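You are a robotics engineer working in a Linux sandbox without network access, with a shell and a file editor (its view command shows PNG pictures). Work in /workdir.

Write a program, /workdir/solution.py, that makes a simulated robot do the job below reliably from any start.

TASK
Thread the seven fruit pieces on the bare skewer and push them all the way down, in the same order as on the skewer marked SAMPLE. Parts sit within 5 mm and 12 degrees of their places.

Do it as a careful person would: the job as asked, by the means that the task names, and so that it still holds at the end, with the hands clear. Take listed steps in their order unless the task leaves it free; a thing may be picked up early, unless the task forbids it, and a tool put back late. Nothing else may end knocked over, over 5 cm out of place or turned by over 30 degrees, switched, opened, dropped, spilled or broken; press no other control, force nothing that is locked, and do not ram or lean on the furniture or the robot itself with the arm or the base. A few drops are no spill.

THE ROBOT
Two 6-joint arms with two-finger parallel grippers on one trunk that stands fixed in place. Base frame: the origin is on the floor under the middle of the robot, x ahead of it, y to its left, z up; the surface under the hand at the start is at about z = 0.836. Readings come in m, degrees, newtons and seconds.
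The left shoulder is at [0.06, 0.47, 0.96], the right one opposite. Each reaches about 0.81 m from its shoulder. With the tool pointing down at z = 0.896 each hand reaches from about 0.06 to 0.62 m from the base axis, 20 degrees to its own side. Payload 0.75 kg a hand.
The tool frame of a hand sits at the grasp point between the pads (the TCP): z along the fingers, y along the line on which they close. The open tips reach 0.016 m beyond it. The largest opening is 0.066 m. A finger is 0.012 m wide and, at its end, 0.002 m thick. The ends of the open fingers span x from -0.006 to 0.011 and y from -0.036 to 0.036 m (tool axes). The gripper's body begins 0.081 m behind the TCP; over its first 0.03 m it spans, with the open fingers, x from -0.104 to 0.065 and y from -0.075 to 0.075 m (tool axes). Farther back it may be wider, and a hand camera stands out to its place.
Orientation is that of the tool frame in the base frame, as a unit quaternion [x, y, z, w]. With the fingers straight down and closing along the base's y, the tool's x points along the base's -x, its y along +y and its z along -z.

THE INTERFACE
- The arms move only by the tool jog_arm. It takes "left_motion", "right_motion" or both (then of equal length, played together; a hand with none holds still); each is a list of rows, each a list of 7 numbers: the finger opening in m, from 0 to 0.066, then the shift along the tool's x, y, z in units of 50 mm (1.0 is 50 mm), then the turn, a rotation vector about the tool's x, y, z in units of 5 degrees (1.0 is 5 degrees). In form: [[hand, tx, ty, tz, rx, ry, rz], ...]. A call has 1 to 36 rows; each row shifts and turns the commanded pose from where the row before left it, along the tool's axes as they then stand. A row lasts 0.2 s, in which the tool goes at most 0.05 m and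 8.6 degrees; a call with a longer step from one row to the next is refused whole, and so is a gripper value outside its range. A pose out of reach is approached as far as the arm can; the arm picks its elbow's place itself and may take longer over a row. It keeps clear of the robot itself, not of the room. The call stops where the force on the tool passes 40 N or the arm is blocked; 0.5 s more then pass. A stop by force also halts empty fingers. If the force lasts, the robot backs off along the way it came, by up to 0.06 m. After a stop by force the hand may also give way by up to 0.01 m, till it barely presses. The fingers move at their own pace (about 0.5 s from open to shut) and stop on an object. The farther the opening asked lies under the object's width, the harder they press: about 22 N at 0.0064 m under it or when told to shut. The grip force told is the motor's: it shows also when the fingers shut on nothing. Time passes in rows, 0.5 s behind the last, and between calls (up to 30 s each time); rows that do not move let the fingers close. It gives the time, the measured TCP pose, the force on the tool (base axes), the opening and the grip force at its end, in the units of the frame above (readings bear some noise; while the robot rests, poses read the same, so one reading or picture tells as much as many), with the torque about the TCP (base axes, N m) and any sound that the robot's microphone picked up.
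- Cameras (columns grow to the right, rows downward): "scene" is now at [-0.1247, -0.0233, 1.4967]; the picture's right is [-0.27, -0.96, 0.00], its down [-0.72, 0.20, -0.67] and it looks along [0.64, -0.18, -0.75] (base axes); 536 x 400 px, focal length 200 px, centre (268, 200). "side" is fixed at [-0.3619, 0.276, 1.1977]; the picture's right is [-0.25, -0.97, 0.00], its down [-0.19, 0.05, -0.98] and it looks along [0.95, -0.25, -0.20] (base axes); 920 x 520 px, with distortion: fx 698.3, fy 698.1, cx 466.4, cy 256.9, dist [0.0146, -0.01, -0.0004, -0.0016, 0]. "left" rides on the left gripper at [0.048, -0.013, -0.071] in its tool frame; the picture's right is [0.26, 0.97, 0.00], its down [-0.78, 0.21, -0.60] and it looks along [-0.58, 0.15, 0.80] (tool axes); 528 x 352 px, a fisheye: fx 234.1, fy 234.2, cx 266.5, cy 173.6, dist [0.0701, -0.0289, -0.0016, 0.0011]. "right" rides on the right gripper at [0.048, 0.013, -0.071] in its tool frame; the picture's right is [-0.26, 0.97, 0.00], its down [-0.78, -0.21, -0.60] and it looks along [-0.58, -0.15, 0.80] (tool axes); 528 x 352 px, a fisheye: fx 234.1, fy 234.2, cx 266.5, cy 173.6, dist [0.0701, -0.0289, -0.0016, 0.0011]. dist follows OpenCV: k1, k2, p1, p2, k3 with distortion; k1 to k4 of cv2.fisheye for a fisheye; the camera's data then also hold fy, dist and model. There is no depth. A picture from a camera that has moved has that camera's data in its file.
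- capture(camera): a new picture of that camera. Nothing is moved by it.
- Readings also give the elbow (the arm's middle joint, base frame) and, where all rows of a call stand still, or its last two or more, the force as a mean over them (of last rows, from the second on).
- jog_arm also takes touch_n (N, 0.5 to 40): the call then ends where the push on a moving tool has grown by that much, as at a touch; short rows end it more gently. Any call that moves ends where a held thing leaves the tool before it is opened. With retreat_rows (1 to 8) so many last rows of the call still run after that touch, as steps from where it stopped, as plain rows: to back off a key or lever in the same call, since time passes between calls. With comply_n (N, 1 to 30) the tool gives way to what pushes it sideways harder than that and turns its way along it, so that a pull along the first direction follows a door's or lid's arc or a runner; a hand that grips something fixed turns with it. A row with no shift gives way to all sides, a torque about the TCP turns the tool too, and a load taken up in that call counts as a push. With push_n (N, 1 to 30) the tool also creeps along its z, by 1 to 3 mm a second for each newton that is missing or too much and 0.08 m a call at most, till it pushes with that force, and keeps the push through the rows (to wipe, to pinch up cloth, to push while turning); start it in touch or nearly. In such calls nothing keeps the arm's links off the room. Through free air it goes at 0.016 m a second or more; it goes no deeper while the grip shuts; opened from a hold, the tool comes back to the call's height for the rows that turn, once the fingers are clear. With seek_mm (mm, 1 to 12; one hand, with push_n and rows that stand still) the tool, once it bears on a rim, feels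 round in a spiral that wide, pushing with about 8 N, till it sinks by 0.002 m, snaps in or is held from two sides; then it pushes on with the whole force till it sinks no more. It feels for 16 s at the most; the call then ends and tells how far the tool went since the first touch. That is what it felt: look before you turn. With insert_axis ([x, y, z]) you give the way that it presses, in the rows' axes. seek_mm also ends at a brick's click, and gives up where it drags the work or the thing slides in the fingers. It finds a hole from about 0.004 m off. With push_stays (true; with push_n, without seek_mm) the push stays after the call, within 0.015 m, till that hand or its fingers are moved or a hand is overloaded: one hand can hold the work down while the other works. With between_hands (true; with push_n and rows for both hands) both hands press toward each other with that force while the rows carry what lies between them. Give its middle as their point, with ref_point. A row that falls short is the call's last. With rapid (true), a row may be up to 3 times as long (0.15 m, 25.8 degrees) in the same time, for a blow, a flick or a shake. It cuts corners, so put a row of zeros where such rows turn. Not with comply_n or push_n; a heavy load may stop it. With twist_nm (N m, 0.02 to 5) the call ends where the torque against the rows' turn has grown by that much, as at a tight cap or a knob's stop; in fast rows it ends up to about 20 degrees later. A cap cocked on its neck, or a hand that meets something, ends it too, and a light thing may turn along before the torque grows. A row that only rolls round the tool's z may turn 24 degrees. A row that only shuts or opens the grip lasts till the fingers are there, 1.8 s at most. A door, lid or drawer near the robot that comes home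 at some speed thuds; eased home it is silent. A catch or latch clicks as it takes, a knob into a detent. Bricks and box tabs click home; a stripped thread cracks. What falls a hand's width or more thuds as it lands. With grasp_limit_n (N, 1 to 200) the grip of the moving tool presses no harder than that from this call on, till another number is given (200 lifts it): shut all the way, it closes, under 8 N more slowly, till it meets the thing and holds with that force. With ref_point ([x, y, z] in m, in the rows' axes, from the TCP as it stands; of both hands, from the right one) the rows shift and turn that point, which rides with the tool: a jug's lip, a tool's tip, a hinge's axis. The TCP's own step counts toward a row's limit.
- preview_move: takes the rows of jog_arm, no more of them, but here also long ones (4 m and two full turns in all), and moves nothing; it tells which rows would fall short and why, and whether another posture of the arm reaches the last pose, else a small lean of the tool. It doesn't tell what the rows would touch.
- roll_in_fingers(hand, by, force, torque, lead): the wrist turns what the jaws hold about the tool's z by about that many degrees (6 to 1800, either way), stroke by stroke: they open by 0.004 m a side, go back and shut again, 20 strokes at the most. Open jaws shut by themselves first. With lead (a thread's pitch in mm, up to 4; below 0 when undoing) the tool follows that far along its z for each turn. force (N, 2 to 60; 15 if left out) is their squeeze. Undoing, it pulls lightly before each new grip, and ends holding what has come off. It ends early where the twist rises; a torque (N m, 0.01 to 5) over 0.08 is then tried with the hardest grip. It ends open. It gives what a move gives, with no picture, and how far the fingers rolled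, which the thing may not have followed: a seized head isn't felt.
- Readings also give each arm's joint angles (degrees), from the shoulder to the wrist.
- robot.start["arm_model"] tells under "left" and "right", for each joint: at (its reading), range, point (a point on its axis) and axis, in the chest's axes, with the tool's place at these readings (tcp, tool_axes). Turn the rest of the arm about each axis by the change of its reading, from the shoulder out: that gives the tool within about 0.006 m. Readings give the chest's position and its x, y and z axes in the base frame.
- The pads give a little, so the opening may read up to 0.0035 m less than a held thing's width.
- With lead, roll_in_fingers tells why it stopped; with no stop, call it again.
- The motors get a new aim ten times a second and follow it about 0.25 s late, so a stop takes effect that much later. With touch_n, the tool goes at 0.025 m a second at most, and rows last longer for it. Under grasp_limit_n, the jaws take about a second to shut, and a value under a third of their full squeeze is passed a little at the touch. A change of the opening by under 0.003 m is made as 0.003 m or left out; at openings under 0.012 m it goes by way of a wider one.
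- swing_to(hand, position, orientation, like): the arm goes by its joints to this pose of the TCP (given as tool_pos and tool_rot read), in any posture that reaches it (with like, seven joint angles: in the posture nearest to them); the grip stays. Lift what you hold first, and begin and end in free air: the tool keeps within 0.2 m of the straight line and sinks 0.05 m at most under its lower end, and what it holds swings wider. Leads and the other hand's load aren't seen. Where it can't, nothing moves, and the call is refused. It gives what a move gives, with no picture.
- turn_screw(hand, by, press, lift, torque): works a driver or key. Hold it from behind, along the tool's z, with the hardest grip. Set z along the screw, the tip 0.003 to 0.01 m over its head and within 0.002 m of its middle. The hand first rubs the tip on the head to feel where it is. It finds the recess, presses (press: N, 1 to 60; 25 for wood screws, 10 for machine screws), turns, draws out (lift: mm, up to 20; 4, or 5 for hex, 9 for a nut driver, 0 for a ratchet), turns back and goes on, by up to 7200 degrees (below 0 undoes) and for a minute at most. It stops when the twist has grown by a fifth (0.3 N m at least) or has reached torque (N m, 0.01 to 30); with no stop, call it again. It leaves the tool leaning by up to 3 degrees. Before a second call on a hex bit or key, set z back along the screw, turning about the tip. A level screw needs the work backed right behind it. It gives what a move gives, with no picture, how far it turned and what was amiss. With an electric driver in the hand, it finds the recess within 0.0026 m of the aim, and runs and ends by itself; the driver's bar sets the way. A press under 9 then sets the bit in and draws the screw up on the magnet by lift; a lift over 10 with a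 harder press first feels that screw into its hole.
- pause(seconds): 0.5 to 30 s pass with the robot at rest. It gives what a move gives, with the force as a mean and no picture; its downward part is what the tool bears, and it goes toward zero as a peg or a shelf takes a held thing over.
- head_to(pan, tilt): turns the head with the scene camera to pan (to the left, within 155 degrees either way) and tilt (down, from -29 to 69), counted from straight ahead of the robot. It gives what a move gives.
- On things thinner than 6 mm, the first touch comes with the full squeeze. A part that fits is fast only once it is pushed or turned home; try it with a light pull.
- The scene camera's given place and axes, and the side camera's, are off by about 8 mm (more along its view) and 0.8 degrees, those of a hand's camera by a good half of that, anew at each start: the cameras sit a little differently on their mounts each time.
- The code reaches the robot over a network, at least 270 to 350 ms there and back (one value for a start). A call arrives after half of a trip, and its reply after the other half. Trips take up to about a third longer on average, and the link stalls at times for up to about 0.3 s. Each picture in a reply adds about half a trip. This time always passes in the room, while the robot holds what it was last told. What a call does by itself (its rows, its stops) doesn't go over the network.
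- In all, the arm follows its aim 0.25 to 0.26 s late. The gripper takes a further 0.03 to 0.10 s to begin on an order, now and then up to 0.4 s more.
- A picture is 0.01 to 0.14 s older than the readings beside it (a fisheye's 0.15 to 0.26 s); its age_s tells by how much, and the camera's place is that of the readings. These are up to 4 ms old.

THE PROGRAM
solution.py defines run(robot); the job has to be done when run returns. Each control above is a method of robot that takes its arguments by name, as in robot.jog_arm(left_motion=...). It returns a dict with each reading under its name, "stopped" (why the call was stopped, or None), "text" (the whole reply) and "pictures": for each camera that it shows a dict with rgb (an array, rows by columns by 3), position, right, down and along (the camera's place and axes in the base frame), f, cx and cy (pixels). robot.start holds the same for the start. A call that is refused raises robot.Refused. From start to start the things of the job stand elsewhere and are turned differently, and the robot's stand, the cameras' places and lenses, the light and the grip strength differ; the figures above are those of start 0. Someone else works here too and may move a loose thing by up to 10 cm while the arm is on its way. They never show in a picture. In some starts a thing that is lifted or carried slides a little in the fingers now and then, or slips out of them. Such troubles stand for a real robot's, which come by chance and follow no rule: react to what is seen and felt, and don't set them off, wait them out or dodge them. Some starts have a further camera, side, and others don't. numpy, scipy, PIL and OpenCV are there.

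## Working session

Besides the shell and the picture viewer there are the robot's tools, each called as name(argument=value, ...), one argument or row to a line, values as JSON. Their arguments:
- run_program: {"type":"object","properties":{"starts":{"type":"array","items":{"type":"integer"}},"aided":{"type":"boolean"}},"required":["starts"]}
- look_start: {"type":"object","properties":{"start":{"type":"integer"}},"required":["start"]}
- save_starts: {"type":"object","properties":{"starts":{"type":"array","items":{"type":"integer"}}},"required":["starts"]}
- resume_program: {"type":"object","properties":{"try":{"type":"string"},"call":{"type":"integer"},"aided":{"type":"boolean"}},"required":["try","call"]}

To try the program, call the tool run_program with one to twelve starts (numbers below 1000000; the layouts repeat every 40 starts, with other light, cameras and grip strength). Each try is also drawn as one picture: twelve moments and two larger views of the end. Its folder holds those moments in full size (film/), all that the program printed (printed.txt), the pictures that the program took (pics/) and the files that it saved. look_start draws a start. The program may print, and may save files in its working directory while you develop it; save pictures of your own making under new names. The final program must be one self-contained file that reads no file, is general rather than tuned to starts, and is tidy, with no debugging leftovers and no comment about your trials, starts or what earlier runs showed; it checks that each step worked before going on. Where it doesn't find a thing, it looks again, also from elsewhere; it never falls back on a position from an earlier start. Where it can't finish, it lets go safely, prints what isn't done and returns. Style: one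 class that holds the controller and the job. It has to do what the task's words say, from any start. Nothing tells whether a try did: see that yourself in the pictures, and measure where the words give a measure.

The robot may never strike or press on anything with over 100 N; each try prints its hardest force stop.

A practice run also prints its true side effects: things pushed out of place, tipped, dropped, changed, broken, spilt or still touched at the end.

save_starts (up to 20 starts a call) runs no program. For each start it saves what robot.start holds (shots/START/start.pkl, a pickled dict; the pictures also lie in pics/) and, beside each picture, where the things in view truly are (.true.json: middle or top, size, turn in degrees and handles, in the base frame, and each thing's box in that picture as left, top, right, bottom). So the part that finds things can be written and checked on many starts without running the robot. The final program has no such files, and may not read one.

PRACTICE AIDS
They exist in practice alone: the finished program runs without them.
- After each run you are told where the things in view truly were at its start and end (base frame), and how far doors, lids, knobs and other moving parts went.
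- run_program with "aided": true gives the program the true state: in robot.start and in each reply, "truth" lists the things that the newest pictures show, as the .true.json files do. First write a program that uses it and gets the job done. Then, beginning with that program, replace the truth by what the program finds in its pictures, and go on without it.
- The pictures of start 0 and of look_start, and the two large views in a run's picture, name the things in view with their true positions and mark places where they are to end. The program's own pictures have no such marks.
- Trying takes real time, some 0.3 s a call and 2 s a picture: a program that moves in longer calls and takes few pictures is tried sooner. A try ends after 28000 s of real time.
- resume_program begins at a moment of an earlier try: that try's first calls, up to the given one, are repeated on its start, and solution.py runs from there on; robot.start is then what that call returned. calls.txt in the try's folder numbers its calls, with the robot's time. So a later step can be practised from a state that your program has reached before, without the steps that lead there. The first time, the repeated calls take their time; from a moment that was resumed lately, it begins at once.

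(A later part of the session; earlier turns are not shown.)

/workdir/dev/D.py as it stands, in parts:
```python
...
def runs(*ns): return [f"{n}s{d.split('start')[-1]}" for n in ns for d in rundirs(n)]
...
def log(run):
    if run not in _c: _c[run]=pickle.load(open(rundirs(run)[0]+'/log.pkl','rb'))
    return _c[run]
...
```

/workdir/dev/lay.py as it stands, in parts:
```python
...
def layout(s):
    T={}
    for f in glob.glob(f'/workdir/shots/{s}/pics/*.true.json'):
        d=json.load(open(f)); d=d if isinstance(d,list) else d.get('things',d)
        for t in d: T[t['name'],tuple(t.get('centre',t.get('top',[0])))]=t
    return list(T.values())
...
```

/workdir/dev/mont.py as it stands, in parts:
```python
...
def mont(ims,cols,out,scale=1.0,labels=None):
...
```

```bash
cd /workdir/dev; cat lib0.py | head -150; cat e3.py e4.py
```

```text
import numpy as np, time, pickle, cv2
from scipy.spatial.transform import Rotation as Rot
J=[0,1,3,4,5,6]
AM={'left': {'at': [60.76, 19.51, 0.0, 61.44, 0.02, 100.31, 60.47], 'range': [[-175.0, 175.0], [-104.0, 70.0], [0.0, 0.0], [2.0, 178.0], [-175.0, 175.0], [-105.0, 126.0], [-175.0, 175.0]], 'point': [[0.06, 0.47, -0.0481], [0.06, 0.47, 0.0], [0.06, 0.47, 0.0], [0.1363, 0.3336, 0.2629], [0.2328, 0.1613, 0.2944], [0.2811, 0.0751, 0.3101], [0.2799, 0.0771, 0.2054]], 'axis': [[0.0, 0.0, -1.0], [0.8726, 0.4885, 0.0], [0.0, 0.0, 0.0], [0.8726, 0.4885, 0.0], [-0.4824, 0.8617, -0.1573], [0.8726, 0.4884, -0.0003], [0.011, -0.019, 0.9998]], 'slides': [False, False, False, False, False, False, False], 'tcp': [0.279, 0.0789, 0.1104], 'tool_axes': [[-0.9999, 0.0042, 0.0103], [0.0044, 0.9998, 0.019], [-0.0102, 0.019, -0.9998]]}, 'right': {'at': [39.57, 3.33, 0.0, 83.67, 0.13, 94.13, 39.35], 'range': [[-175.0, 175.0], [-104.0, 70.0], [0.0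, 0.0], [2.0, 178.0], [-175.0, 175.0], [-105.0, 126.0], [-175.0, 175.0]], 'point': [[0.06, -0.47, -0.048], [0.06, -0.47, 0.0], [0.06, -0.47, 0.0], [0.1192, -0.421, 0.296], [0.2732, -0.2938, 0.3065], [0.3502, -0.2302, 0.3118], [0.3484, -0.2313, 0.2071]], 'axis': [[0.0, 0.0, 1.0], [-0.637, 0.7709, 0.0], [0.0, 0.0, 0.0], [-0.637, 0.7709, 0.0], [0.7698, 0.6361, 0.0525], [-0.6371, 0.7708, 0.0023], [-0.0166, -0.0107, -0.9998]], 'slides': [False, False, False, False, False, False, False], 'tcp': [0.3469, -0.2323, 0.1121], 'tool_axes': [[-0.9999, -0.0032, 0.0158], [-0.0033, 0.9999, -0.0106], [-0.0158, -0.0107, -0.9998]]}}
def rv(v): return cv2.Rodrigues(np.asarray(v,float))[0]
def lg(R): return Rot.from_matrix(R).as_rotvec()
class Kin:
    def __init__(s,m,chest=(0,0,0.96)):
        s.q0=np.radians(np.array(m['at'])[J]); s.pt=np.array(m['point'])[J]+chest
        s.ax=np.array(m['axis'])[J]; s.ax/=np.linalg.norm(s.ax,axis=1)[:,None]
        s.p0=np.array(m['tcp'])+chest
        u,_,v=np.linalg.svd(np.array(m['tool_axes']).T); s.R0=u@v
        s.lim=np.radians(np.array(m['range'])[J])
    def chain(s,q):
        R=np.eye(3); t=np.zeros(3); P=[];A=[]
        for i in range(6):
            P.append(R@s.pt[i]+t); A.append(R@s.ax[i])
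            Ri=rv(s.ax[i]*(q[i]-s.q0[i])); t=t+R@(s.pt[i]-Ri@s.pt[i]); R=R@Ri
        return R@s.p0+t,R@s.R0,np.array(P),np.array(A)
    def fk(s,q): return s.chain(q)[:2]
    def jac(s,q):
        p,R,P,A=s.chain(q); return p,R,np.vstack([np.cross(A,p-P).T,A.T])
    def ik(s,p,R,q):
        q=np.array(q,float)
        for _ in range(60):
            p1,R1,Jm=s.jac(q); e=np.r_[p-p1,lg(R@R1.T)]
            if np.abs(e).max()<1e-6: break
            d=np.linalg.solve(Jm.T@Jm+1e-6*np.eye(6),Jm.T@e); q+=d*min(1,0.3/np.abs(d).max())
        return q,np.abs(e).max()
def toolR(az,tilt,roll=0):
    R=np.diag([-1.,1,-1])
    return rv([0,0,np.radians(az)])@rv([0,-np.radians(tilt),0])@R@rv([0,0,np.radians(roll)])
class Bot:
    def __init__(s,robot):
        s.r=robot; s.last=robot.start; s.log=[]
        s.kin={h:Kin(robot.start.get('arm_model',AM)[h]) for h in ('left','right')}
        s.cmd={h:s.pose(h) for h in ('left','right')}; s.grip={'left':.066,'right':.066}
    def pose(s,h): return np.array(s.last[h+'_tool_pos']),Rot.from_quat(s.last[h+'_tool_rot']).as_matrix()
    def q(s,h):
        q=np.radians(np.array(s.last[h+'_joint angles'])[J]); p,R=s.pose(h)
        p1,R1,Jm=s.kin[h].jac(q); w=np.r_[[1/1e-4]*3,[1/1e-3]*3]
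        A=np.vstack([Jm*w[:,None],np.eye(6)/6e-4]); b=np.r_[np.r_[p-p1,lg(R@R1.T)]*w,np.zeros(6)]
        return q+np.linalg.lstsq(A,b,rcond=None)[0]
    def rec(s,tag,r,**k):
        if 'clock' in r: s.last=r
        s.log.append(dict(tag=tag,r={a:b for a,b in r.items() if a!='pictures'},cmd=dict(s.cmd),**k))
    def swing(s,h,p,R,**k):
        r=s.r.swing_to(hand=h,position=list(map(float,p)),orientation=Rot.from_matrix(R).as_quat().tolist(),**k)
        s.cmd[h]=(np.array(p,float),R); s.rec('swing',r); return r
    def rows(s,h,poses,grip=None,tag='jog',**k):
        if grip is not None: s.grip[h]=grip
        p0,R0=s.cmd[h]; rows=[]
        for p,R in poses:
            rows.append([s.grip[h],*(R0.T@(p-p0)/0.05),*(np.degrees(lg(R0.T@R))/5)]); p0,R0=p,R
        r=s.r.jog_arm(**{h+'_motion':np.array(rows).tolist()},**k); s.cmd[h]=(p0,R0); s.rec(tag,r); return r
    def line(s,h,p,R=None,step=0.03,grip=None,hold=0,**k):
        p0,R0=s.cmd[h]; p=np.array(p,float); R=R0 if R is None else R; w=lg(R0.T@R)
        n=int(max(1,np.ceil(np.linalg.norm(p-p0)/step),np.ceil(np.degrees(np.linalg.norm(w))/7)))
        return s.rows(h,[(p0+(p-p0)*i/n,R0@rv(w*i/n)) for i in range(1,n+1)]+[(p,R)]*hold,grip,**k)
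    def snap(s,cam,tag=''):
        r=s.r.capture(camera=cam); pic=r['pictures'][cam]
        s.log.append(dict(tag='pic',name=tag,cam=cam,pic=pic,truth=r.get('truth'),r={a:b for a,b in s.last.items() if a!='pictures'},cmd=dict(s.cmd)))
        return pic
    def save(s): pickle.dump(s.log,open('log.pkl','wb'))
    def goto(s,h,p,R,n=2,**k):
        p=np.array(p,float); s.line(h,p+[0,0,0.008],R,**k)
        for _ in range(n):
            pm,Rm=s.pose(h); pc,Rc=s.cmd[h]
            s.line(h,pc+(p-pm)*0.8,rv(lg(R@Rm.T)*0.5)@Rc)
class Cam:
    def __init__(s,pic):
        s.rgb=pic['rgb']; s.p=np.array(pic['position'],float)
        u,_,v=np.linalg.svd(np.array([pic['right'],pic['down'],pic['along']]).T); s.R=u@v
        s.f=np.array([pic['f'],pic.get('fy',pic['f'])]); s.c=np.array([pic['cx'],pic['cy']]); s.model=pic.get('model'); s.k=np.array(pic.get('dist',np.zeros(5)))
    def projc(s,X):
        X=np.asarray(X,float)
        if s.model=='fisheye':
            r=np.hypot(X[...,0],X[...,1])+1e-12; t=np.arctan2(r,X[...,2]); t2=t*t; k=s.k
            d=t*(1+t2*(k[0]+t2*(k[1]+t2*(k[2]+t2*k[3]))))
            return X[...,:2]*(d/r)[...,None]*s.f+s.c
        x=X[...,0]/X[...,2]; y=X[...,1]/X[...,2]; r2=x*x+y*y; k=s.k; g=1+r2*(k[0]+r2*(k[1]+r2*k[4]))
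        return np.stack([x*g+2*k[2]*x*y+k[3]*(r2+2*x*x),y*g+k[2]*(r2+2*y*y)+2*k[3]*x*y],-1)*s.f+s.c
    def proj(s,X): return s.projc((np.asarray(X)-s.p)@s.R)
    def rayc(s,uv):
        m=(np.asarray(uv,float)-s.c)/s.f
        if s.model=='fisheye':
            d=np.linalg.norm(m,axis=-1)+1e-12; t=d.copy(); k=s.k
            for _ in range(10):
                t2=t*t; t=d/(1+t2*(k[0]+t2*(k[1]+t2*(k[2]+t2*k[3]))))
            return np.concatenate([m*(np.sin(t)/d)[...,None],np.cos(t)[...,None]],-1)
        v=np.concatenate([m,np.ones(m.shape[:-1]+(1,))],-1); return v/np.linalg.norm(v,axis=-1,keepdims=True)
    def ray(s,uv): return s.rayc(uv)@s.R.T
    def onz(s,uv,z):
        d=s.ray(uv); return s.p+d*((z-s.p[2])/d[...,2])[...,None]
def find(r,name,near):
    T=[t for t in r['truth'] if name in t['name']]
    return min(T,key=lambda t:np.linalg.norm(np.array(t['centre'])-near)) if T else None
def st(b,h,tag,name=None):
    r=b.last; p,R=b.pose(h); s=''
    if name:
        t=find(r,name,p); k=find(r,'bare',p)
        if t: s=f" piece {t['centre']} t{t['tilt']} y{t['yaw']} in tool {(R.T@(t['centre']-p)*1000).round(0)}"
        if k: s+=f" sk {k['centre']} t{k['tilt']}"
    print(tag,r['clock'],r[h+'_tool_pos'],'F',r[h+'_wrist_force'],'w',r[h+'_grip_width'],r[h+'_grasp_force'],r['stopped'] or '',s)
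def redhole(c,P):
    uv=c.proj(P); a=c.rgb.astype(float); m=((a[...,0]>1.5*a[...,1])&(a[...,0]>60)).astype(np.uint8)
    n,lab,s,ce=cv2.connectedComponentsWithStats(m); k=min([i for i in range(1,n) if s[i,4]>150],key=lambda i:np.linalg.norm(ce[i]-uv))
    hull=np.zeros_like(m); cv2.fillConvexPoly(hull,cv2.convexHull(np.argwhere(lab==k)[:,::-1].astype(np.int32)),1)
    hull=cv2.erode(hull,np.ones((7,7))); g=cv2.GaussianBlur(a[...,0],(0,0),2)-cv2.GaussianBlur(a[...,0],(0,0),5); g[hull==0]=999
    return np.array(np.unravel_index(g.argmin(),g.shape)[::-1],float)
def run(robot):
    b=Bot(robot); h='right'
    try:
        b.line('left',[0.25,0.35,1.1])
        b.line(h,[0.33,-0.05,1.11],toolR(20,20))
        R=toolR(13,35); P=np.array([0.446,0.051,0.867])
        b.line(h,P+[-0.02,-0.02,0.06],R); b.line(h,P+[-0.01,0,0.06],R,hold=2); t=find(b.last,'water',[0.4,-0.05,0.85]); P=np.r_[t['centre'][:2],0.867]; R=toolR(t['yaw']-90,35); print(P, b.kin[h].ik(P,R,b.q(h)))
        for d in (0.05,0.03):
            b.goto(h,P+[0,0,d]-R[:,2]*0.012,R); c=Cam(b.snap(h)); uv=redhole(c,P); P=c.onz(uv,0.867); print(uv,P); st(b,h,'above','water')
        b.goto(h,P+[0,0,0.005]-R[:,2]*0.012,R); c=Cam(b.snap(h)); uv=redhole(c,P); P=c.onz(uv,0.867); print(uv,P); st(b,h,'above','water')
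        b.goto(h,P+[0,0,0.003]-R[:,2]*0.012,R); b.snap(h)
        b.line(h,b.cmd[h][0]-[0,0,0.012],step=0.004); b.snap(h); st(b,h,'down','water')
        b.line(h,b.cmd[h][0],grip=0,hold=6,grasp_limit_n=5); b.snap(h); st(b,h,'shut','water')
        b.line(h,b.cmd[h][0]+[0,0,0.05],step=0.01); b.snap(h); st(b,h,'up','water')
        b.line(h,[0.38,-0.03,1.11]);b.snap(h); st(b,h,'up','water')
        k=np.array(find(b.last,'bare',P)['centre'])
        b.goto(h,[k[0]-0.02,k[1]-0.015,1.11],toolR(35,35)); b.snap(h); st(b,h,'over','water')
        b.goto('left',[0.38,-0.06,1.08],toolR(-55,60)); b.snap('left');b.snap(h); b.snap('side'); st(b,h,'over','water')
        print(b.cmd)
    finally: b.save()
def run(robot):
    b=Bot(robot); h='right'; print('arm_model' in robot.start)
    b.cmd[h]=(np.array([ 0.4592 , -0.24404,  1.11336]),b.pose(h)[1]); b.grip[h]=0
    try:
        for i in range(10):
            p=b.pose(h)[0]; t=find(b.last,'water',p); k=find(b.last,'bare',p)
            e=np.r_[k['centre'][:2],1.085]-t['centre']
            if np.abs(e[:2]).max()<0.0011 and i>1: break
            b.line(h,b.cmd[h][0]+e*0.8); st(b,h,'al','water')
        b.snap('left');b.snap(h)
        for i in range(7):
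            b.line(h,b.cmd[h][0]-[0,0,0.006],step=0.003); st(b,h,'dn','water'); b.snap('left');b.snap(h)
        b.line(h,b.cmd[h][0],grip=0.045,hold=3); st(b,h,'open','water');b.snap('left');b.snap(h)
        b.line(h,b.cmd[h][0],hold=8); st(b,h,'open','water'); b.snap('side')
    finally: b.save()
```

```bash
cd /workdir/runs; ls; for d in 008* 009* 010* 011* 012* 013*; do echo "## $d"; ls $d/pics | grep png | tr '\n' ' '; echo; tail -n 22 $d/printed.txt | cut -c1-200; done
```

```text
002_start1
004_start0
005_start0
006_start0
007_start0
008_start0
009_start0
010_start0
011_start0
012_start5
013_start5
014_start5
015_start5
016_start16
016_start18
016_start19
016_start2
016_start25
016_start31
016_start32
016_start38
017_start11
017_start18
017_start19
017_start22
017_start25
017_start29
017_start32
017_start38
017_start5
017_start7
018_start18
018_start19
018_start25
018_start29
018_start32
018_start38
018_start5
018_start7
## 008_start0
000_left.png 000_right.png 000_scene.png 000_side.png 010_right.png 015_right.png 019_right.png 024_right.png 026_right.png 029_right.png 031_right.png 034_right.png 039_right.png 044_left.png 045_right.png 046_side.png 
[0.446 0.051 0.867] (array([ 1.0646835 ,  0.91145741,  0.88149184, -0.53709658,  0.983115  ,
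        1.05660285]), np.float64(8.93877457677772e-08))
[269.  73.] [0.44875021 0.05790725 0.867     ]
above 12.3 [0.4392, 0.0497, 0.9209] F [3.2, 6.0, 0.0] w 0.066 0.0   piece [0.446, 0.051, 0.858] t0 y103.0 in tool [30.  1. 56.] sk [0.48, -0.226, 0.955] t0
[257. 102.] [0.45041876 0.05688249 0.867     ]
above 16.2 [0.4425, 0.0563, 0.9021] F [1.7, 3.4, 0.1] w 0.066 0.0   piece [0.446, 0.051, 0.858] t0 y103.0 in tool [23. -6. 38.] sk [0.48, -0.226, 0.955] t0
[266. 159.] [0.45751774 0.05586019 0.867     ]
above 20.1 [0.4438, 0.0548, 0.8757] F [1.6, 3.1, 0.9] w 0.066 0.1   piece [0.446, 0.051, 0.858] t0 y103.0 in tool [ 9. -4. 15.] sk [0.48, -0.226, 0.955] t0
down 26.4 [0.4513, 0.0565, 0.8741] F [0.9, 1.2, 2.0] w 0.066 0.0   piece [0.446, 0.051, 0.858] t0 y103.0 in tool [14. -4.  9.] sk [0.48, -0.226, 0.955] t0
shut 31.9 [0.4511, 0.0561, 0.8693] F [0.5, 1.8, 0.7] w 0.0264 4.1   piece [0.446, 0.053, 0.858] t0 y105.0 in tool [11. -2.  6.] sk [0.48, -0.226, 0.955] t0
up 34.5 [0.4494, 0.0509, 0.8968] F [-0.6, 0.1, -1.6] w 0.0264 4.2   piece [0.443, 0.048, 0.885] t2 y104.0 in tool [12. -1.  6.] sk [0.48, -0.226, 0.955] t0
up 37.5 [0.382, -0.0262, 1.0954] F [0.1, 0.0, -1.9] w 0.0264 3.8   piece [0.377, -0.029, 1.084] t1 y104.0 in tool [11. -1.  6.] sk [0.48, -0.226, 0.955] t0
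over 42.9 [0.4601, -0.2411, 1.1102] F [3.1, 1.7, 1.7] w 0.0264 4.4   piece [0.455, -0.246, 1.096] t2 y127.0 in tool [14. -1.  8.] sk [0.48, -0.226, 0.955] t0
over 49.6 [0.4601, -0.2421, 1.1097] F [2.7, 1.9, 2.0] w 0.0264 4.6   piece [0.455, -0.247, 1.095] t3 y127.0 in tool [14. -1.  8.] sk [0.48, -0.226, 0.955] t0
{'left': (array([ 0.37864, -0.06544,  1.08128]), array([[-0.2783404 ,  0.82490668,  0.49199144],
       [ 0.40862761,  0.5652667 , -0.71658707],
       [-0.86922385,  0.00158615, -0.49441621]])), 'right': (array([ 0.4592 , -0.24404,  1.11336]), array([[-0.66526385, -0.57333915,  0.47823241],
       [-0.46725456,  0.81931458,  0.33226011],
       [-0.58232052, -0.00241563, -0.81295571]]))}
## 009_start0
047_left.png 048_right.png 051_left.png 052_right.png 054_left.png 055_right.png 058_left.png 059_right.png 061_left.png 062_right.png 065_left.png 066_right.png 068_left.png 069_right.png 072_left.png 073_right.png 075_left.png 076_right.png 079_side.png 
True
al 50.7 [0.4753, -0.2307, 1.1034] F [-2.4, -2.3, -2.2] w 0.0264 4.3   piece [0.47, -0.236, 1.089] t2 y127.0 in tool [14. -1.  8.] sk [0.48, -0.226, 0.955] t0
al 51.8 [0.4843, -0.2225, 1.1015] F [-2.8, -2.0, -0.3] w 0.0264 3.7   piece [0.479, -0.227, 1.087] t2 y127.0 in tool [14. -1.  8.] sk [0.48, -0.226, 0.955] t0
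dn 54.6 [0.4875, -0.2208, 1.1025] F [0.3, -0.1, 2.0] w 0.0264 4.3   piece [0.482, -0.225, 1.088] t1 y127.0 in tool [14. -0.  8.] sk [0.48, -0.226, 0.955] t0
dn 57.3 [0.4883, -0.2201, 1.0962] F [-0.2, 0.7, 2.1] w 0.0264 4.6   piece [0.483, -0.225, 1.082] t1 y127.0 in tool [14. -1.  7.] sk [0.48, -0.226, 0.955] t0
dn 60.0 [0.488, -0.2201, 1.0901] F [0.4, 0.1, 2.0] w 0.0264 3.5   piece [0.482, -0.224, 1.076] t6 y125.0 in tool [14.  0.  7.] sk [0.48, -0.226, 0.955] t0
dn 62.5 [0.4883, -0.2198, 1.0852] F [-0.4, -0.8, 2.9] w 0.0264 3.9   piece [0.482, -0.224, 1.072] t11 y125.0 in tool [14.  0.  6.] sk [0.48, -0.226, 0.955] t0
dn 65.1 [0.4881, -0.2198, 1.0789] F [0.3, -0.1, 2.0] w 0.0264 3.5   piece [0.482, -0.225, 1.068] t21 y126.0 in tool [13. -1.  4.] sk [0.48, -0.226, 0.955] t0
dn 67.8 [0.4891, -0.2191, 1.0753] F [1.5, 0.4, 5.2] w 0.0264 3.6   piece [0.482, -0.224, 1.068] t20 y126.0 in tool [11. -0.  1.] sk [0.48, -0.226, 0.955] t0
dn 70.4 [0.4894, -0.2187, 1.071] F [0.8, 0.0, 4.6] w 0.0264 3.3   piece [0.481, -0.225, 1.067] t20 y127.0 in tool [11. -0. -3.] sk [0.48, -0.226, 0.955] t0
open 73.3 [0.488, -0.2195, 1.067] F [-0.2, -0.1, 1.4] w 0.0452 0.1   piece [0.481, -0.225, 1.067] t21 y127.0 in tool [ 7. -1. -5.] sk [0.48, -0.226, 0.955] t0
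open 77.2 [0.4881, -0.2193, 1.0659] F [-0.6, 0.4, -0.4] w 0.0452 0.1   piece [0.481, -0.225, 1.067] t21 y127.0 in tool [ 7. -1. -6.] sk [0.48, -0.226, 0.955] t0
## 010_start0
085_left.png 086_right.png 089_left.png 090_right.png 095_left.png 096_right.png 101_left.png 102_right.png 107_left.png 108_right.png 113_left.png 114_right.png 117_left.png 118_right.png 120_side.png 
al 81.5 [0.4791, -0.225, 1.0773] F [3.4, 1.5, 0.6] w 0.0452 0.0   piece [0.481, -0.225, 1.067] t21 y127.0 in tool [ 5. -1.  9.] sk [0.48, -0.226, 0.955] t0
shut 86.3 [0.4788, -0.2262, 1.0777] F [1.8, 1.9, 0.7] w 0.0256 6.6   piece [0.481, -0.225, 1.067] t20 y127.0 in tool [ 4. -0. 10.] sk [0.48, -0.226, 0.955] t0
dn 89.1 [0.4791, -0.2261, 1.0774] F [1.6, 1.0, 3.7] w 0.0256 5.8   piece [0.481, -0.225, 1.067] t20 y127.0 in tool [ 4. -0. 10.] sk [0.48, -0.226, 0.955] t0
dn 91.1 [0.4792, -0.2265, 1.0769] F [1.0, 0.7, 5.0] w 0.026 7.0   piece [0.482, -0.225, 1.067] t18 y126.0 in tool [ 3. -0. 10.] sk [0.48, -0.226, 0.955] t0
dn 92.6 [0.4797, -0.2259, 1.0753] F [0.7, 1.7, 8.9] w 0.026 6.4   piece [0.482, -0.225, 1.066] t17 y126.0 in tool [ 4. -1.  9.] sk [0.48, -0.226, 0.955] t0
dn 95.4 [0.4799, -0.2262, 1.0718] F [1.7, 1.0, 8.7] w 0.026 7.4   piece [0.481, -0.225, 1.065] t14 y126.0 in tool [3. 0. 6.] sk [0.48, -0.226, 0.955] t0
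dn 96.9 [0.4799, -0.2265, 1.0667] F [1.7, 0.2, 7.1] w 0.026 6.8   piece [0.481, -0.225, 1.062] t12 y126.0 in tool [2. 1. 5.] sk [0.48, -0.226, 0.955] t0
dn 98.5 [0.4799, -0.2264, 1.0599] F [-1.2, -0.5, 7.3] w 0.0256 6.8   piece [0.481, -0.226, 1.057] t9 y126.0 in tool [ 1. -0.  3.] sk [0.48, -0.226, 0.955] t0
dn 101.0 [0.4799, -0.2267, 1.0545] F [1.6, 0.7, 7.3] w 0.026 7.0   piece [0.48, -0.226, 1.052] t7 y127.0 in tool [1. 1. 2.] sk [0.48, -0.226, 0.955] t0
dn 102.5 [0.4797, -0.2266, 1.0498] F [1.9, 1.5, 7.0] w 0.0256 6.8   piece [0.48, -0.226, 1.049] t6 y126.0 in tool [0. 0. 1.] sk [0.48, -0.226, 0.955] t0
dn 104.0 [0.4796, -0.2269, 1.0427] F [0.5, 1.5, 6.2] w 0.0256 6.1   piece [0.48, -0.226, 1.044] t6 y126.0 in tool [-1.  1. -1.] sk [0.48, -0.226, 0.955] t0
dn 106.5 [0.4798, -0.2269, 1.0343] F [-0.1, -1.4, 5.8] w 0.0256 6.4   piece [0.48, -0.226, 1.036] t6 y126.0 in tool [-2.  1. -1.] sk [0.48, -0.226, 0.955] t0
dn 108.0 [0.4802, -0.2271, 1.0269] F [-1.3, -1.7, 4.9] w 0.024 6.2   piece [0.48, -0.226, 1.031] t6 y125.0 in tool [-3.  1. -3.] sk [0.48, -0.226, 0.955] t0
dn 109.9 [0.4803, -0.2272, 1.0223] F [0.4, -0.2, 6.0] w 0.024 6.8   piece [0.48, -0.226, 1.028] t6 y126.0 in tool [-4.  1. -4.] sk [0.48, -0.226, 0.955] t0
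open 112.8 [0.4786, -0.228, 1.0149] F [-0.4, -0.5, 1.0] w 0.0452 0.0   piece [0.48, -0.226, 1.027] t6 y125.0 in tool [-9.  1. -8.] sk [0.48, -0.226, 0.955] t0
open 116.6 [0.4784, -0.2284, 1.0141] F [0.5, 0.1, 1.3] w 0.0452 0.1   piece [0.48, -0.226, 1.027] t6 y125.0 in tool [-10.   1.  -9.] sk [0.48, -0.226, 0.955] t0
## 011_start0
126_left.png 127_right.png 130_left.png 131_right.png 136_left.png 137_right.png 142_left.png 143_right.png 147_left.png 149_right.png 153_left.png 154_right.png 159_left.png 160_right.png 161_side.png 163_left.png 164_right.png 
al 122.1 [0.4752, -0.2292, 1.061] F [3.0, 1.4, -0.1] w 0.0452 0.0   piece [0.48, -0.226, 1.027] t5 y128.0 in tool [27. -0. 21.] sk [0.48, -0.226, 0.955] t0
shut 126.8 [0.4761, -0.2326, 1.0606] F [3.0, 1.1, -1.0] w 0.012 0.0   piece [0.48, -0.226, 1.027] t5 y128.0 in tool [26.  3. 22.] sk [0.48, -0.226, 0.955] t0
dn 129.7 [0.4758, -0.2331, 1.0588] F [1.3, -0.5, 0.5] w 0.0124 0.5   piece [0.48, -0.226, 1.027] t5 y128.0 in tool [25.  4. 21.] sk [0.48, -0.226, 0.955] t0
dn 131.2 [0.4765, -0.2333, 1.0555] F [0.8, -1.1, 4.9] w 0.0124 0.8   piece [0.48, -0.226, 1.027] t6 y129.0 in tool [22.  4. 19.] sk [0.48, -0.226, 0.955] t0
dn 132.7 [0.4766, -0.2339, 1.0482] F [1.3, 0.4, 5.3] w 0.0124 0.7   piece [0.48, -0.226, 1.021] t6 y127.0 in tool [21.  5. 18.] sk [0.48, -0.226, 0.955] t0
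dn 135.4 [0.4776, -0.2336, 1.0375] F [0.3, 0.5, 5.0] w 0.012 0.8   piece [0.48, -0.226, 1.012] t5 y121.0 in tool [20.  5. 17.] sk [0.48, -0.226, 0.955] t0
dn 136.9 [0.4773, -0.2337, 1.0296] F [0.9, -0.2, 6.0] w 0.0124 1.4   piece [0.48, -0.226, 1.005] t5 y119.0 in tool [19.  5. 17.] sk [0.48, -0.226, 0.955] t0
dn 138.4 [0.477, -0.2337, 1.0188] F [1.4, 0.4, 5.6] w 0.012 0.1   piece [0.48, -0.226, 0.995] t5 y118.0 in tool [18.  5. 17.] sk [0.48, -0.226, 0.955] t0
dn 141.0 [0.4778, -0.2332, 1.0094] F [0.8, 1.5, 6.1] w 0.012 0.4   piece [0.48, -0.226, 0.986] t6 y111.0 in tool [19.  5. 15.] sk [0.48, -0.226, 0.955] t0
dn 142.6 [0.4777, -0.233, 0.999] F [0.3, -1.8, 6.6] w 0.0124 0.2   piece [0.48, -0.226, 0.976] t6 y112.0 in tool [18.  4. 15.] sk [0.48, -0.226, 0.955] t0
dn 144.1 [0.4776, -0.233, 0.9895] F [-0.1, -0.6, 6.7] w 0.012 0.4   piece [0.48, -0.226, 0.967] t6 y111.0 in tool [18.  4. 15.] sk [0.48, -0.226, 0.955] t0
dn 146.7 [0.4781, -0.233, 0.9795] F [1.4, -0.5, 7.3] w 0.012 0.1   piece [0.48, -0.226, 0.957] t6 y111.0 in tool [18.  5. 15.] sk [0.48, -0.226, 0.955] t0
dn 148.2 [0.478, -0.2325, 0.9685] F [0.6, -0.4, 6.7] w 0.0124 0.1   piece [0.48, -0.226, 0.946] t6 y113.0 in tool [18.  4. 14.] sk [0.48, -0.226, 0.955] t0
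dn 149.7 [0.4781, -0.2324, 0.9585] F [0.0, 0.1, 6.6] w 0.0124 0.5   piece [0.48, -0.226, 0.936] t6 y113.0 in tool [18.  4. 14.] sk [0.48, -0.226, 0.955] t0
dn 152.2 [0.4778, -0.2325, 0.9492] F [0.1, 0.0, 6.7] w 0.012 0.7   piece [0.48, -0.226, 0.927] t6 y115.0 in tool [18.  4. 15.] sk [0.48, -0.226, 0.955] t0
dn 153.7 [0.4781, -0.2325, 0.9384] F [0.2, -0.5, 6.5] w 0.012 0.3   piece [0.48, -0.226, 0.916] t6 y114.0 in tool [18.  4. 14.] sk [0.48, -0.226, 0.955] t0
dn 155.1 [0.481, -0.2315, 0.9363] F [1.7, 0.1, 10.5] w 0.0124 0.4   piece [0.48, -0.226, 0.915] t6 y113.0 in tool [18.  5. 11.] sk [0.48, -0.226, 0.955] t0
open 158.8 [0.4711, -0.2358, 0.9349] F [0.0, -0.5, -2.2] w 0.0452 0.0   piece [0.48, -0.226, 0.915] t5 y118.0 in tool [11.  3. 21.] sk [0.48, -0.226, 0.955] t0
## 012_start5
000_left.png 000_right.png 000_scene.png 000_side.png 
Traceback (most recent call last):
  File "solution.py", line 122, in run
    go(qs,tag,q)
    ~~^^^^^^^^^^
  File "solution.py", line 108, in go
    b.rows(h,[K.fk(x) for x in qs]); b.log[-1].update(qc=q,qm=b.q(h),seq=tag)
    ~~~~~~^^^^^^^^^^^^^^^^^^^^^^^^^
  File "solution.py", line 55, in rows
    r=s.r.jog_arm(**{h+'_motion':np.array(rows).tolist()},**k); s.cmd[h]=(p0,R0); s.rec(tag,r); return r
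Refused: row 1 steps farther than a row can; nothing moved
## 013_start5
000_left.png 000_right.png 000_scene.png 000_side.png 034_right.png 037_right.png 039_right.png 041_right.png 044_right.png 046_right.png 082_right.png 084_right.png 086_right.png 089_right.png 091_right.png 093_right.png 095_right.png 098_right.png 
```

```bash
cd /workdir/dev; cat mont.py; python3 -c "
from mont import mont
import cv2
F=['008_start0/pics/024_right','008_start0/pics/031_right','009_start0/pics/047_left','009_start0/pics/048_right','009_start0/pics/061_left','009_start0/pics/062_right','011_start0/pics/130_left','011_start0/pics/131_right','011_start0/pics/159_left','011_start0/pics/160_right']
mont([cv2.imread('/workdir/runs/'+f+'.png')[...,::-1] for f in F],2,'/workdir/v.png',1,F)"
```

```text
import sys,pickle,cv2,numpy as np
def mont(ims,cols,out,scale=1.0,labels=None):
    h=max(i.shape[0] for i in ims); w=max(i.shape[1] for i in ims)
    rows=(len(ims)+cols-1)//cols; M=np.zeros((rows*h,cols*w,3),np.uint8)
    for k,i in enumerate(ims):
        i=np.ascontiguousarray(i).copy()
        cv2.putText(i,str(labels[k] if labels else k),(3,14),0,0.5,(255,0,255),1,cv2.LINE_AA)
        M[k//cols*h:k//cols*h+i.shape[0],k%cols*w:k%cols*w+i.shape[1]]=i
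    if scale!=1: M=cv2.resize(M,None,fx=scale,fy=scale,interpolation=cv2.INTER_CUBIC if scale>1 else cv2.INTER_AREA)
    cv2.imwrite(out,M[...,::-1])
def pics(run):
    import glob
    d=glob.glob(f'/workdir/runs/{int(run):03d}_*')[0]
    return [l for l in pickle.load(open(d+'/log.pkl','rb')) if l['tag']=='pic']
if __name__=='__main__':
    P=pics(sys.argv[1]); idx=eval(sys.argv[2]); cols=int(sys.argv[3]); sc=float(sys.argv[4]) if len(sys.argv)>4 else 1
    crop=eval(sys.argv[5]) if len(sys.argv)>5 else None
    ims=[P[i]['pic']['rgb'] for i in idx]
    if crop: ims=[i[crop[1]:crop[3],crop[0]:crop[2]] for i in ims]
    mont(ims,cols,'/workdir/v.png',sc,[f"{i} {P[i]['name']}" for i in idx])
```

View /workdir/v.png

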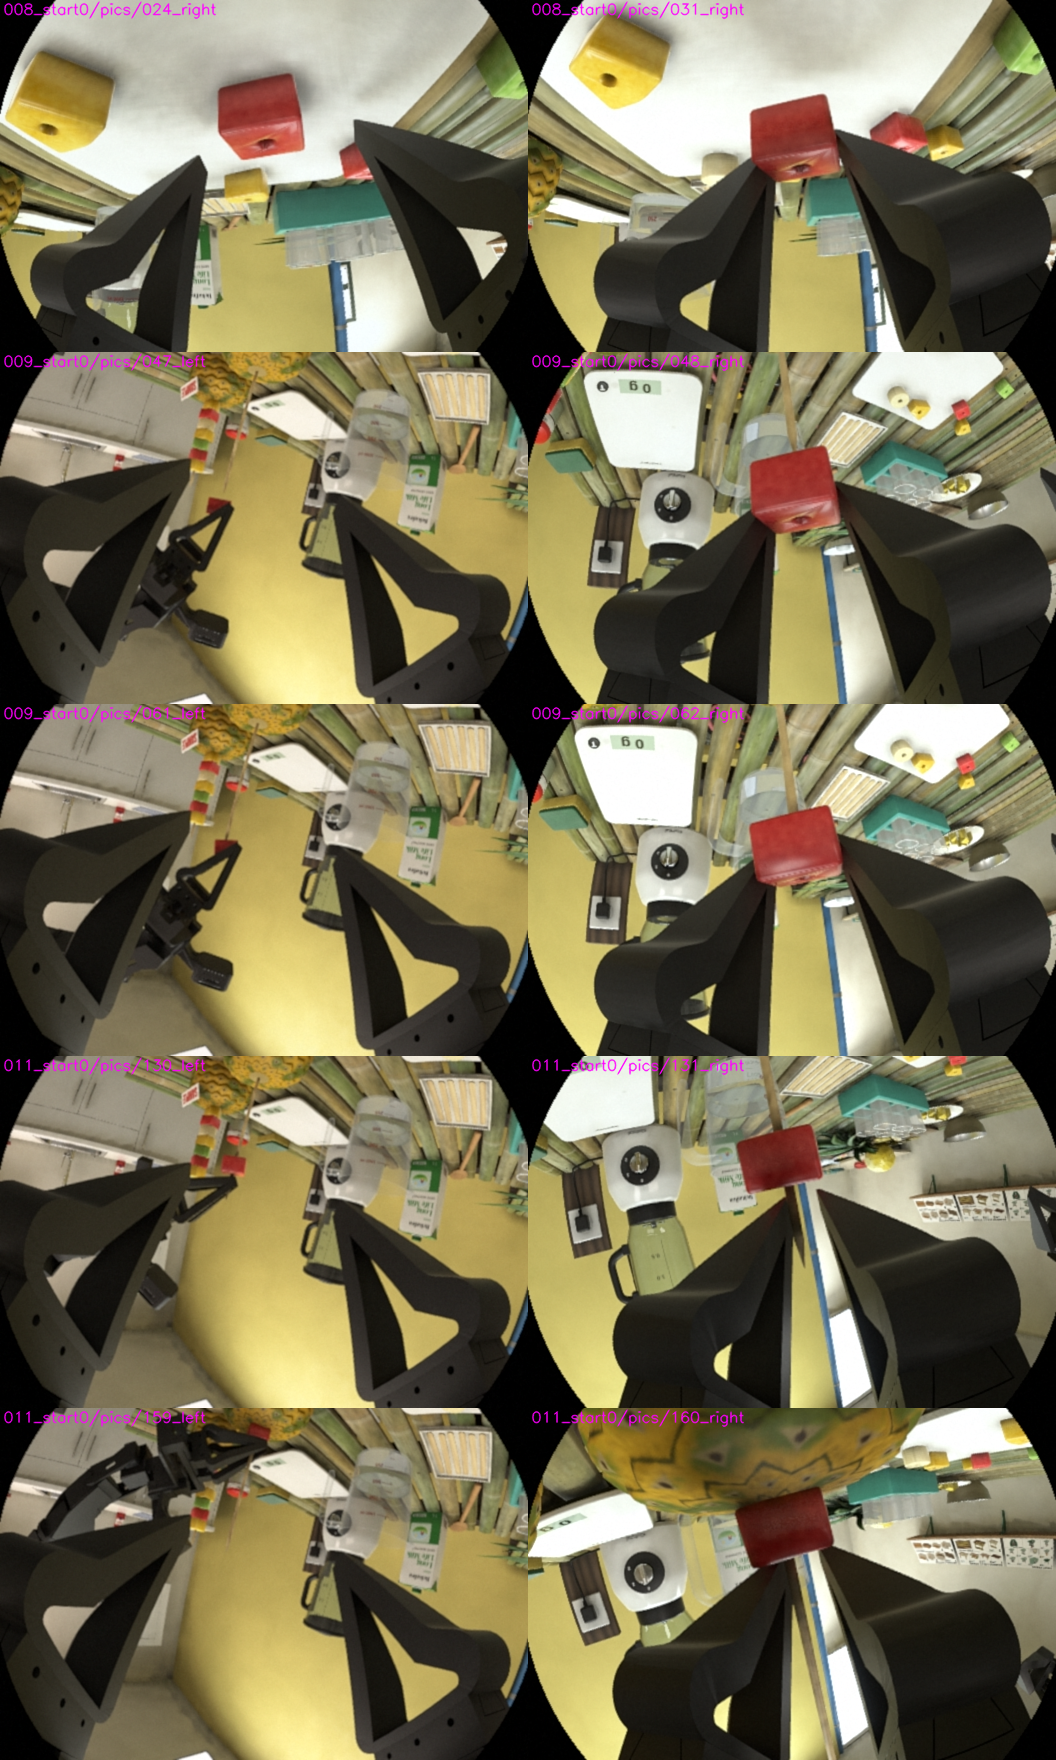

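```bash
cd /workdir/dev; cat > t_mv.py <<'E'
from D import *
for r in runs(15,16,17,18):
    L=log(r); last={}; prev=None
    for e in L:
        T=e.get('r',{}).get('truth')
        if not T: continue
        st=e.get('state') or e['r']
        for t in T:
            if 'centre' not in t or not any(k in t['name'] for k in('wedge','cube','slice','board','bare','sample')): continue
            c=np.array(t['centre']); K=last.setdefault(t['name'],[])
            if e['n']==0: K.append(c); continue
            if K:
                d=[np.linalg.norm(c-k) for k in K]; i=int(np.argmin(d))
                if d[i]>0.012 and (len(K)>=(3 if 'wedge' in t['name'] else 2 if 'water' in t['name'] else 1)):
                    print(r,'call',e['n'],'t',st['clock'],t['name'][:28],K[i],'->',c,'L',st['left_tool_pos'],'R',st['right_tool_pos'],'prev',prev); K[i]=c
                elif d[i]>0.012: K.append(c)
            else: K.append(c)
        prev=(e['n'],np.round(st['left_tool_pos'],2).tolist(),np.round(st['right_tool_pos'],2).tolist())
E
python3 t_mv.py
```

```text
16s25 call 67 t 113.9 pineapple half with the bare [ 0.49  -0.08   0.955] -> [ 0.532 -0.046  0.955] L [0.2375, 0.3413, 1.0991] R [0.4902, -0.078, 1.103] prev (66, [0.24, 0.34, 1.1], [0.49, -0.08, 1.12])
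```

```bash
cd /workdir/dev; python3 lay.py | tail -n +2 | cut -c1-170; python3 - <<'E'
from lay import *
out=[];sp=[]
for s in range(40):
    L=layout(s); P=[t for t in L if any(k in t['name'] for k in('wedge','cube','slice'))]; O=[t for t in L if not any(n in t['name'] for n in('wedge','cube','slice','board','bare','sample')) and 'centre' in t]
    C=np.array([p['centre'] for p in P]); d=np.linalg.norm(C[:,None]-C,axis=-1)+np.eye(len(C)); sp.append(d.min())
    for p in P:
        for o in O:
            a=np.radians(o['yaw']); v=np.array([[np.cos(a),np.sin(a)],[-np.sin(a),np.cos(a)]])@(np.array(p['centre'])-o['centre'])[:2]
            out.append((round(np.linalg.norm(np.maximum(np.abs(v)-np.array(o['size'][:2])/2,0)),3),s,o['name'],p['name']))
print(sorted(out)[:8]); print(np.sort(sp).round(3)[:10])
E
```

```text
[[-0.128 -0.119 -0.107 -0.015  0.091  0.116  0.133]
 [-0.225 -0.168 -0.108  0.015  0.134  0.151  0.156]
 [ 0.002  0.003  0.006  0.011  0.014  0.014  0.014]]
[[-0.075 -0.     0.01   0.026  0.044]
 [-0.251 -0.223 -0.205 -0.205 -0.193]
 [ 0.111  0.111  0.111  0.111  0.111]
 [-0.058 -0.051 -0.001  0.026  0.11 ]
 [-0.248 -0.204 -0.199 -0.154 -0.151]
 [ 0.     0.     0.     0.     0.   ]
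 [ 0.955  0.955  0.955  0.955  0.955]
 [ 7.     7.     7.     7.     7.   ]
 [ 0.094  0.1    0.125  0.177  0.218]
 [ 0.371  0.476  0.51   0.581  0.651]
 [ 0.628  0.669  0.71   0.776  0.822]]
kitchen scale tare button 12 [ 0.144 -0.44   0.859  0.     0.     0.   ] [ 0.144 -0.44   0.859]
measuring jug 27 [ 0.215 -0.19   0.913  0.173  0.12   0.145] [ 0.215 -0.19   0.913]
ice lolly mould 99 [0.187 0.08  0.888 0.052 0.033 0.088] [0.233 0.2   0.888]
lolly stick 71 [ 0.193 -0.077  0.844  0.01   0.114  0.002] [ 0.197 -0.003  0.844]
kitchen scale 1 [ 0.23  -0.385  0.849  0.17   0.22   0.018] [ 0.23  -0.385  0.849]
lolly mould stand 7 [0.21  0.14  0.863 0.192 0.104 0.046] [0.21  0.14  0.863]
small dish 1 [ 0.195 -0.04   0.845  0.1    0.134  0.009] [ 0.195 -0.04   0.845]Traceback (most recent call last):
  File "<stdin>", line 8, in <module>
KeyError: 'yaw'
```

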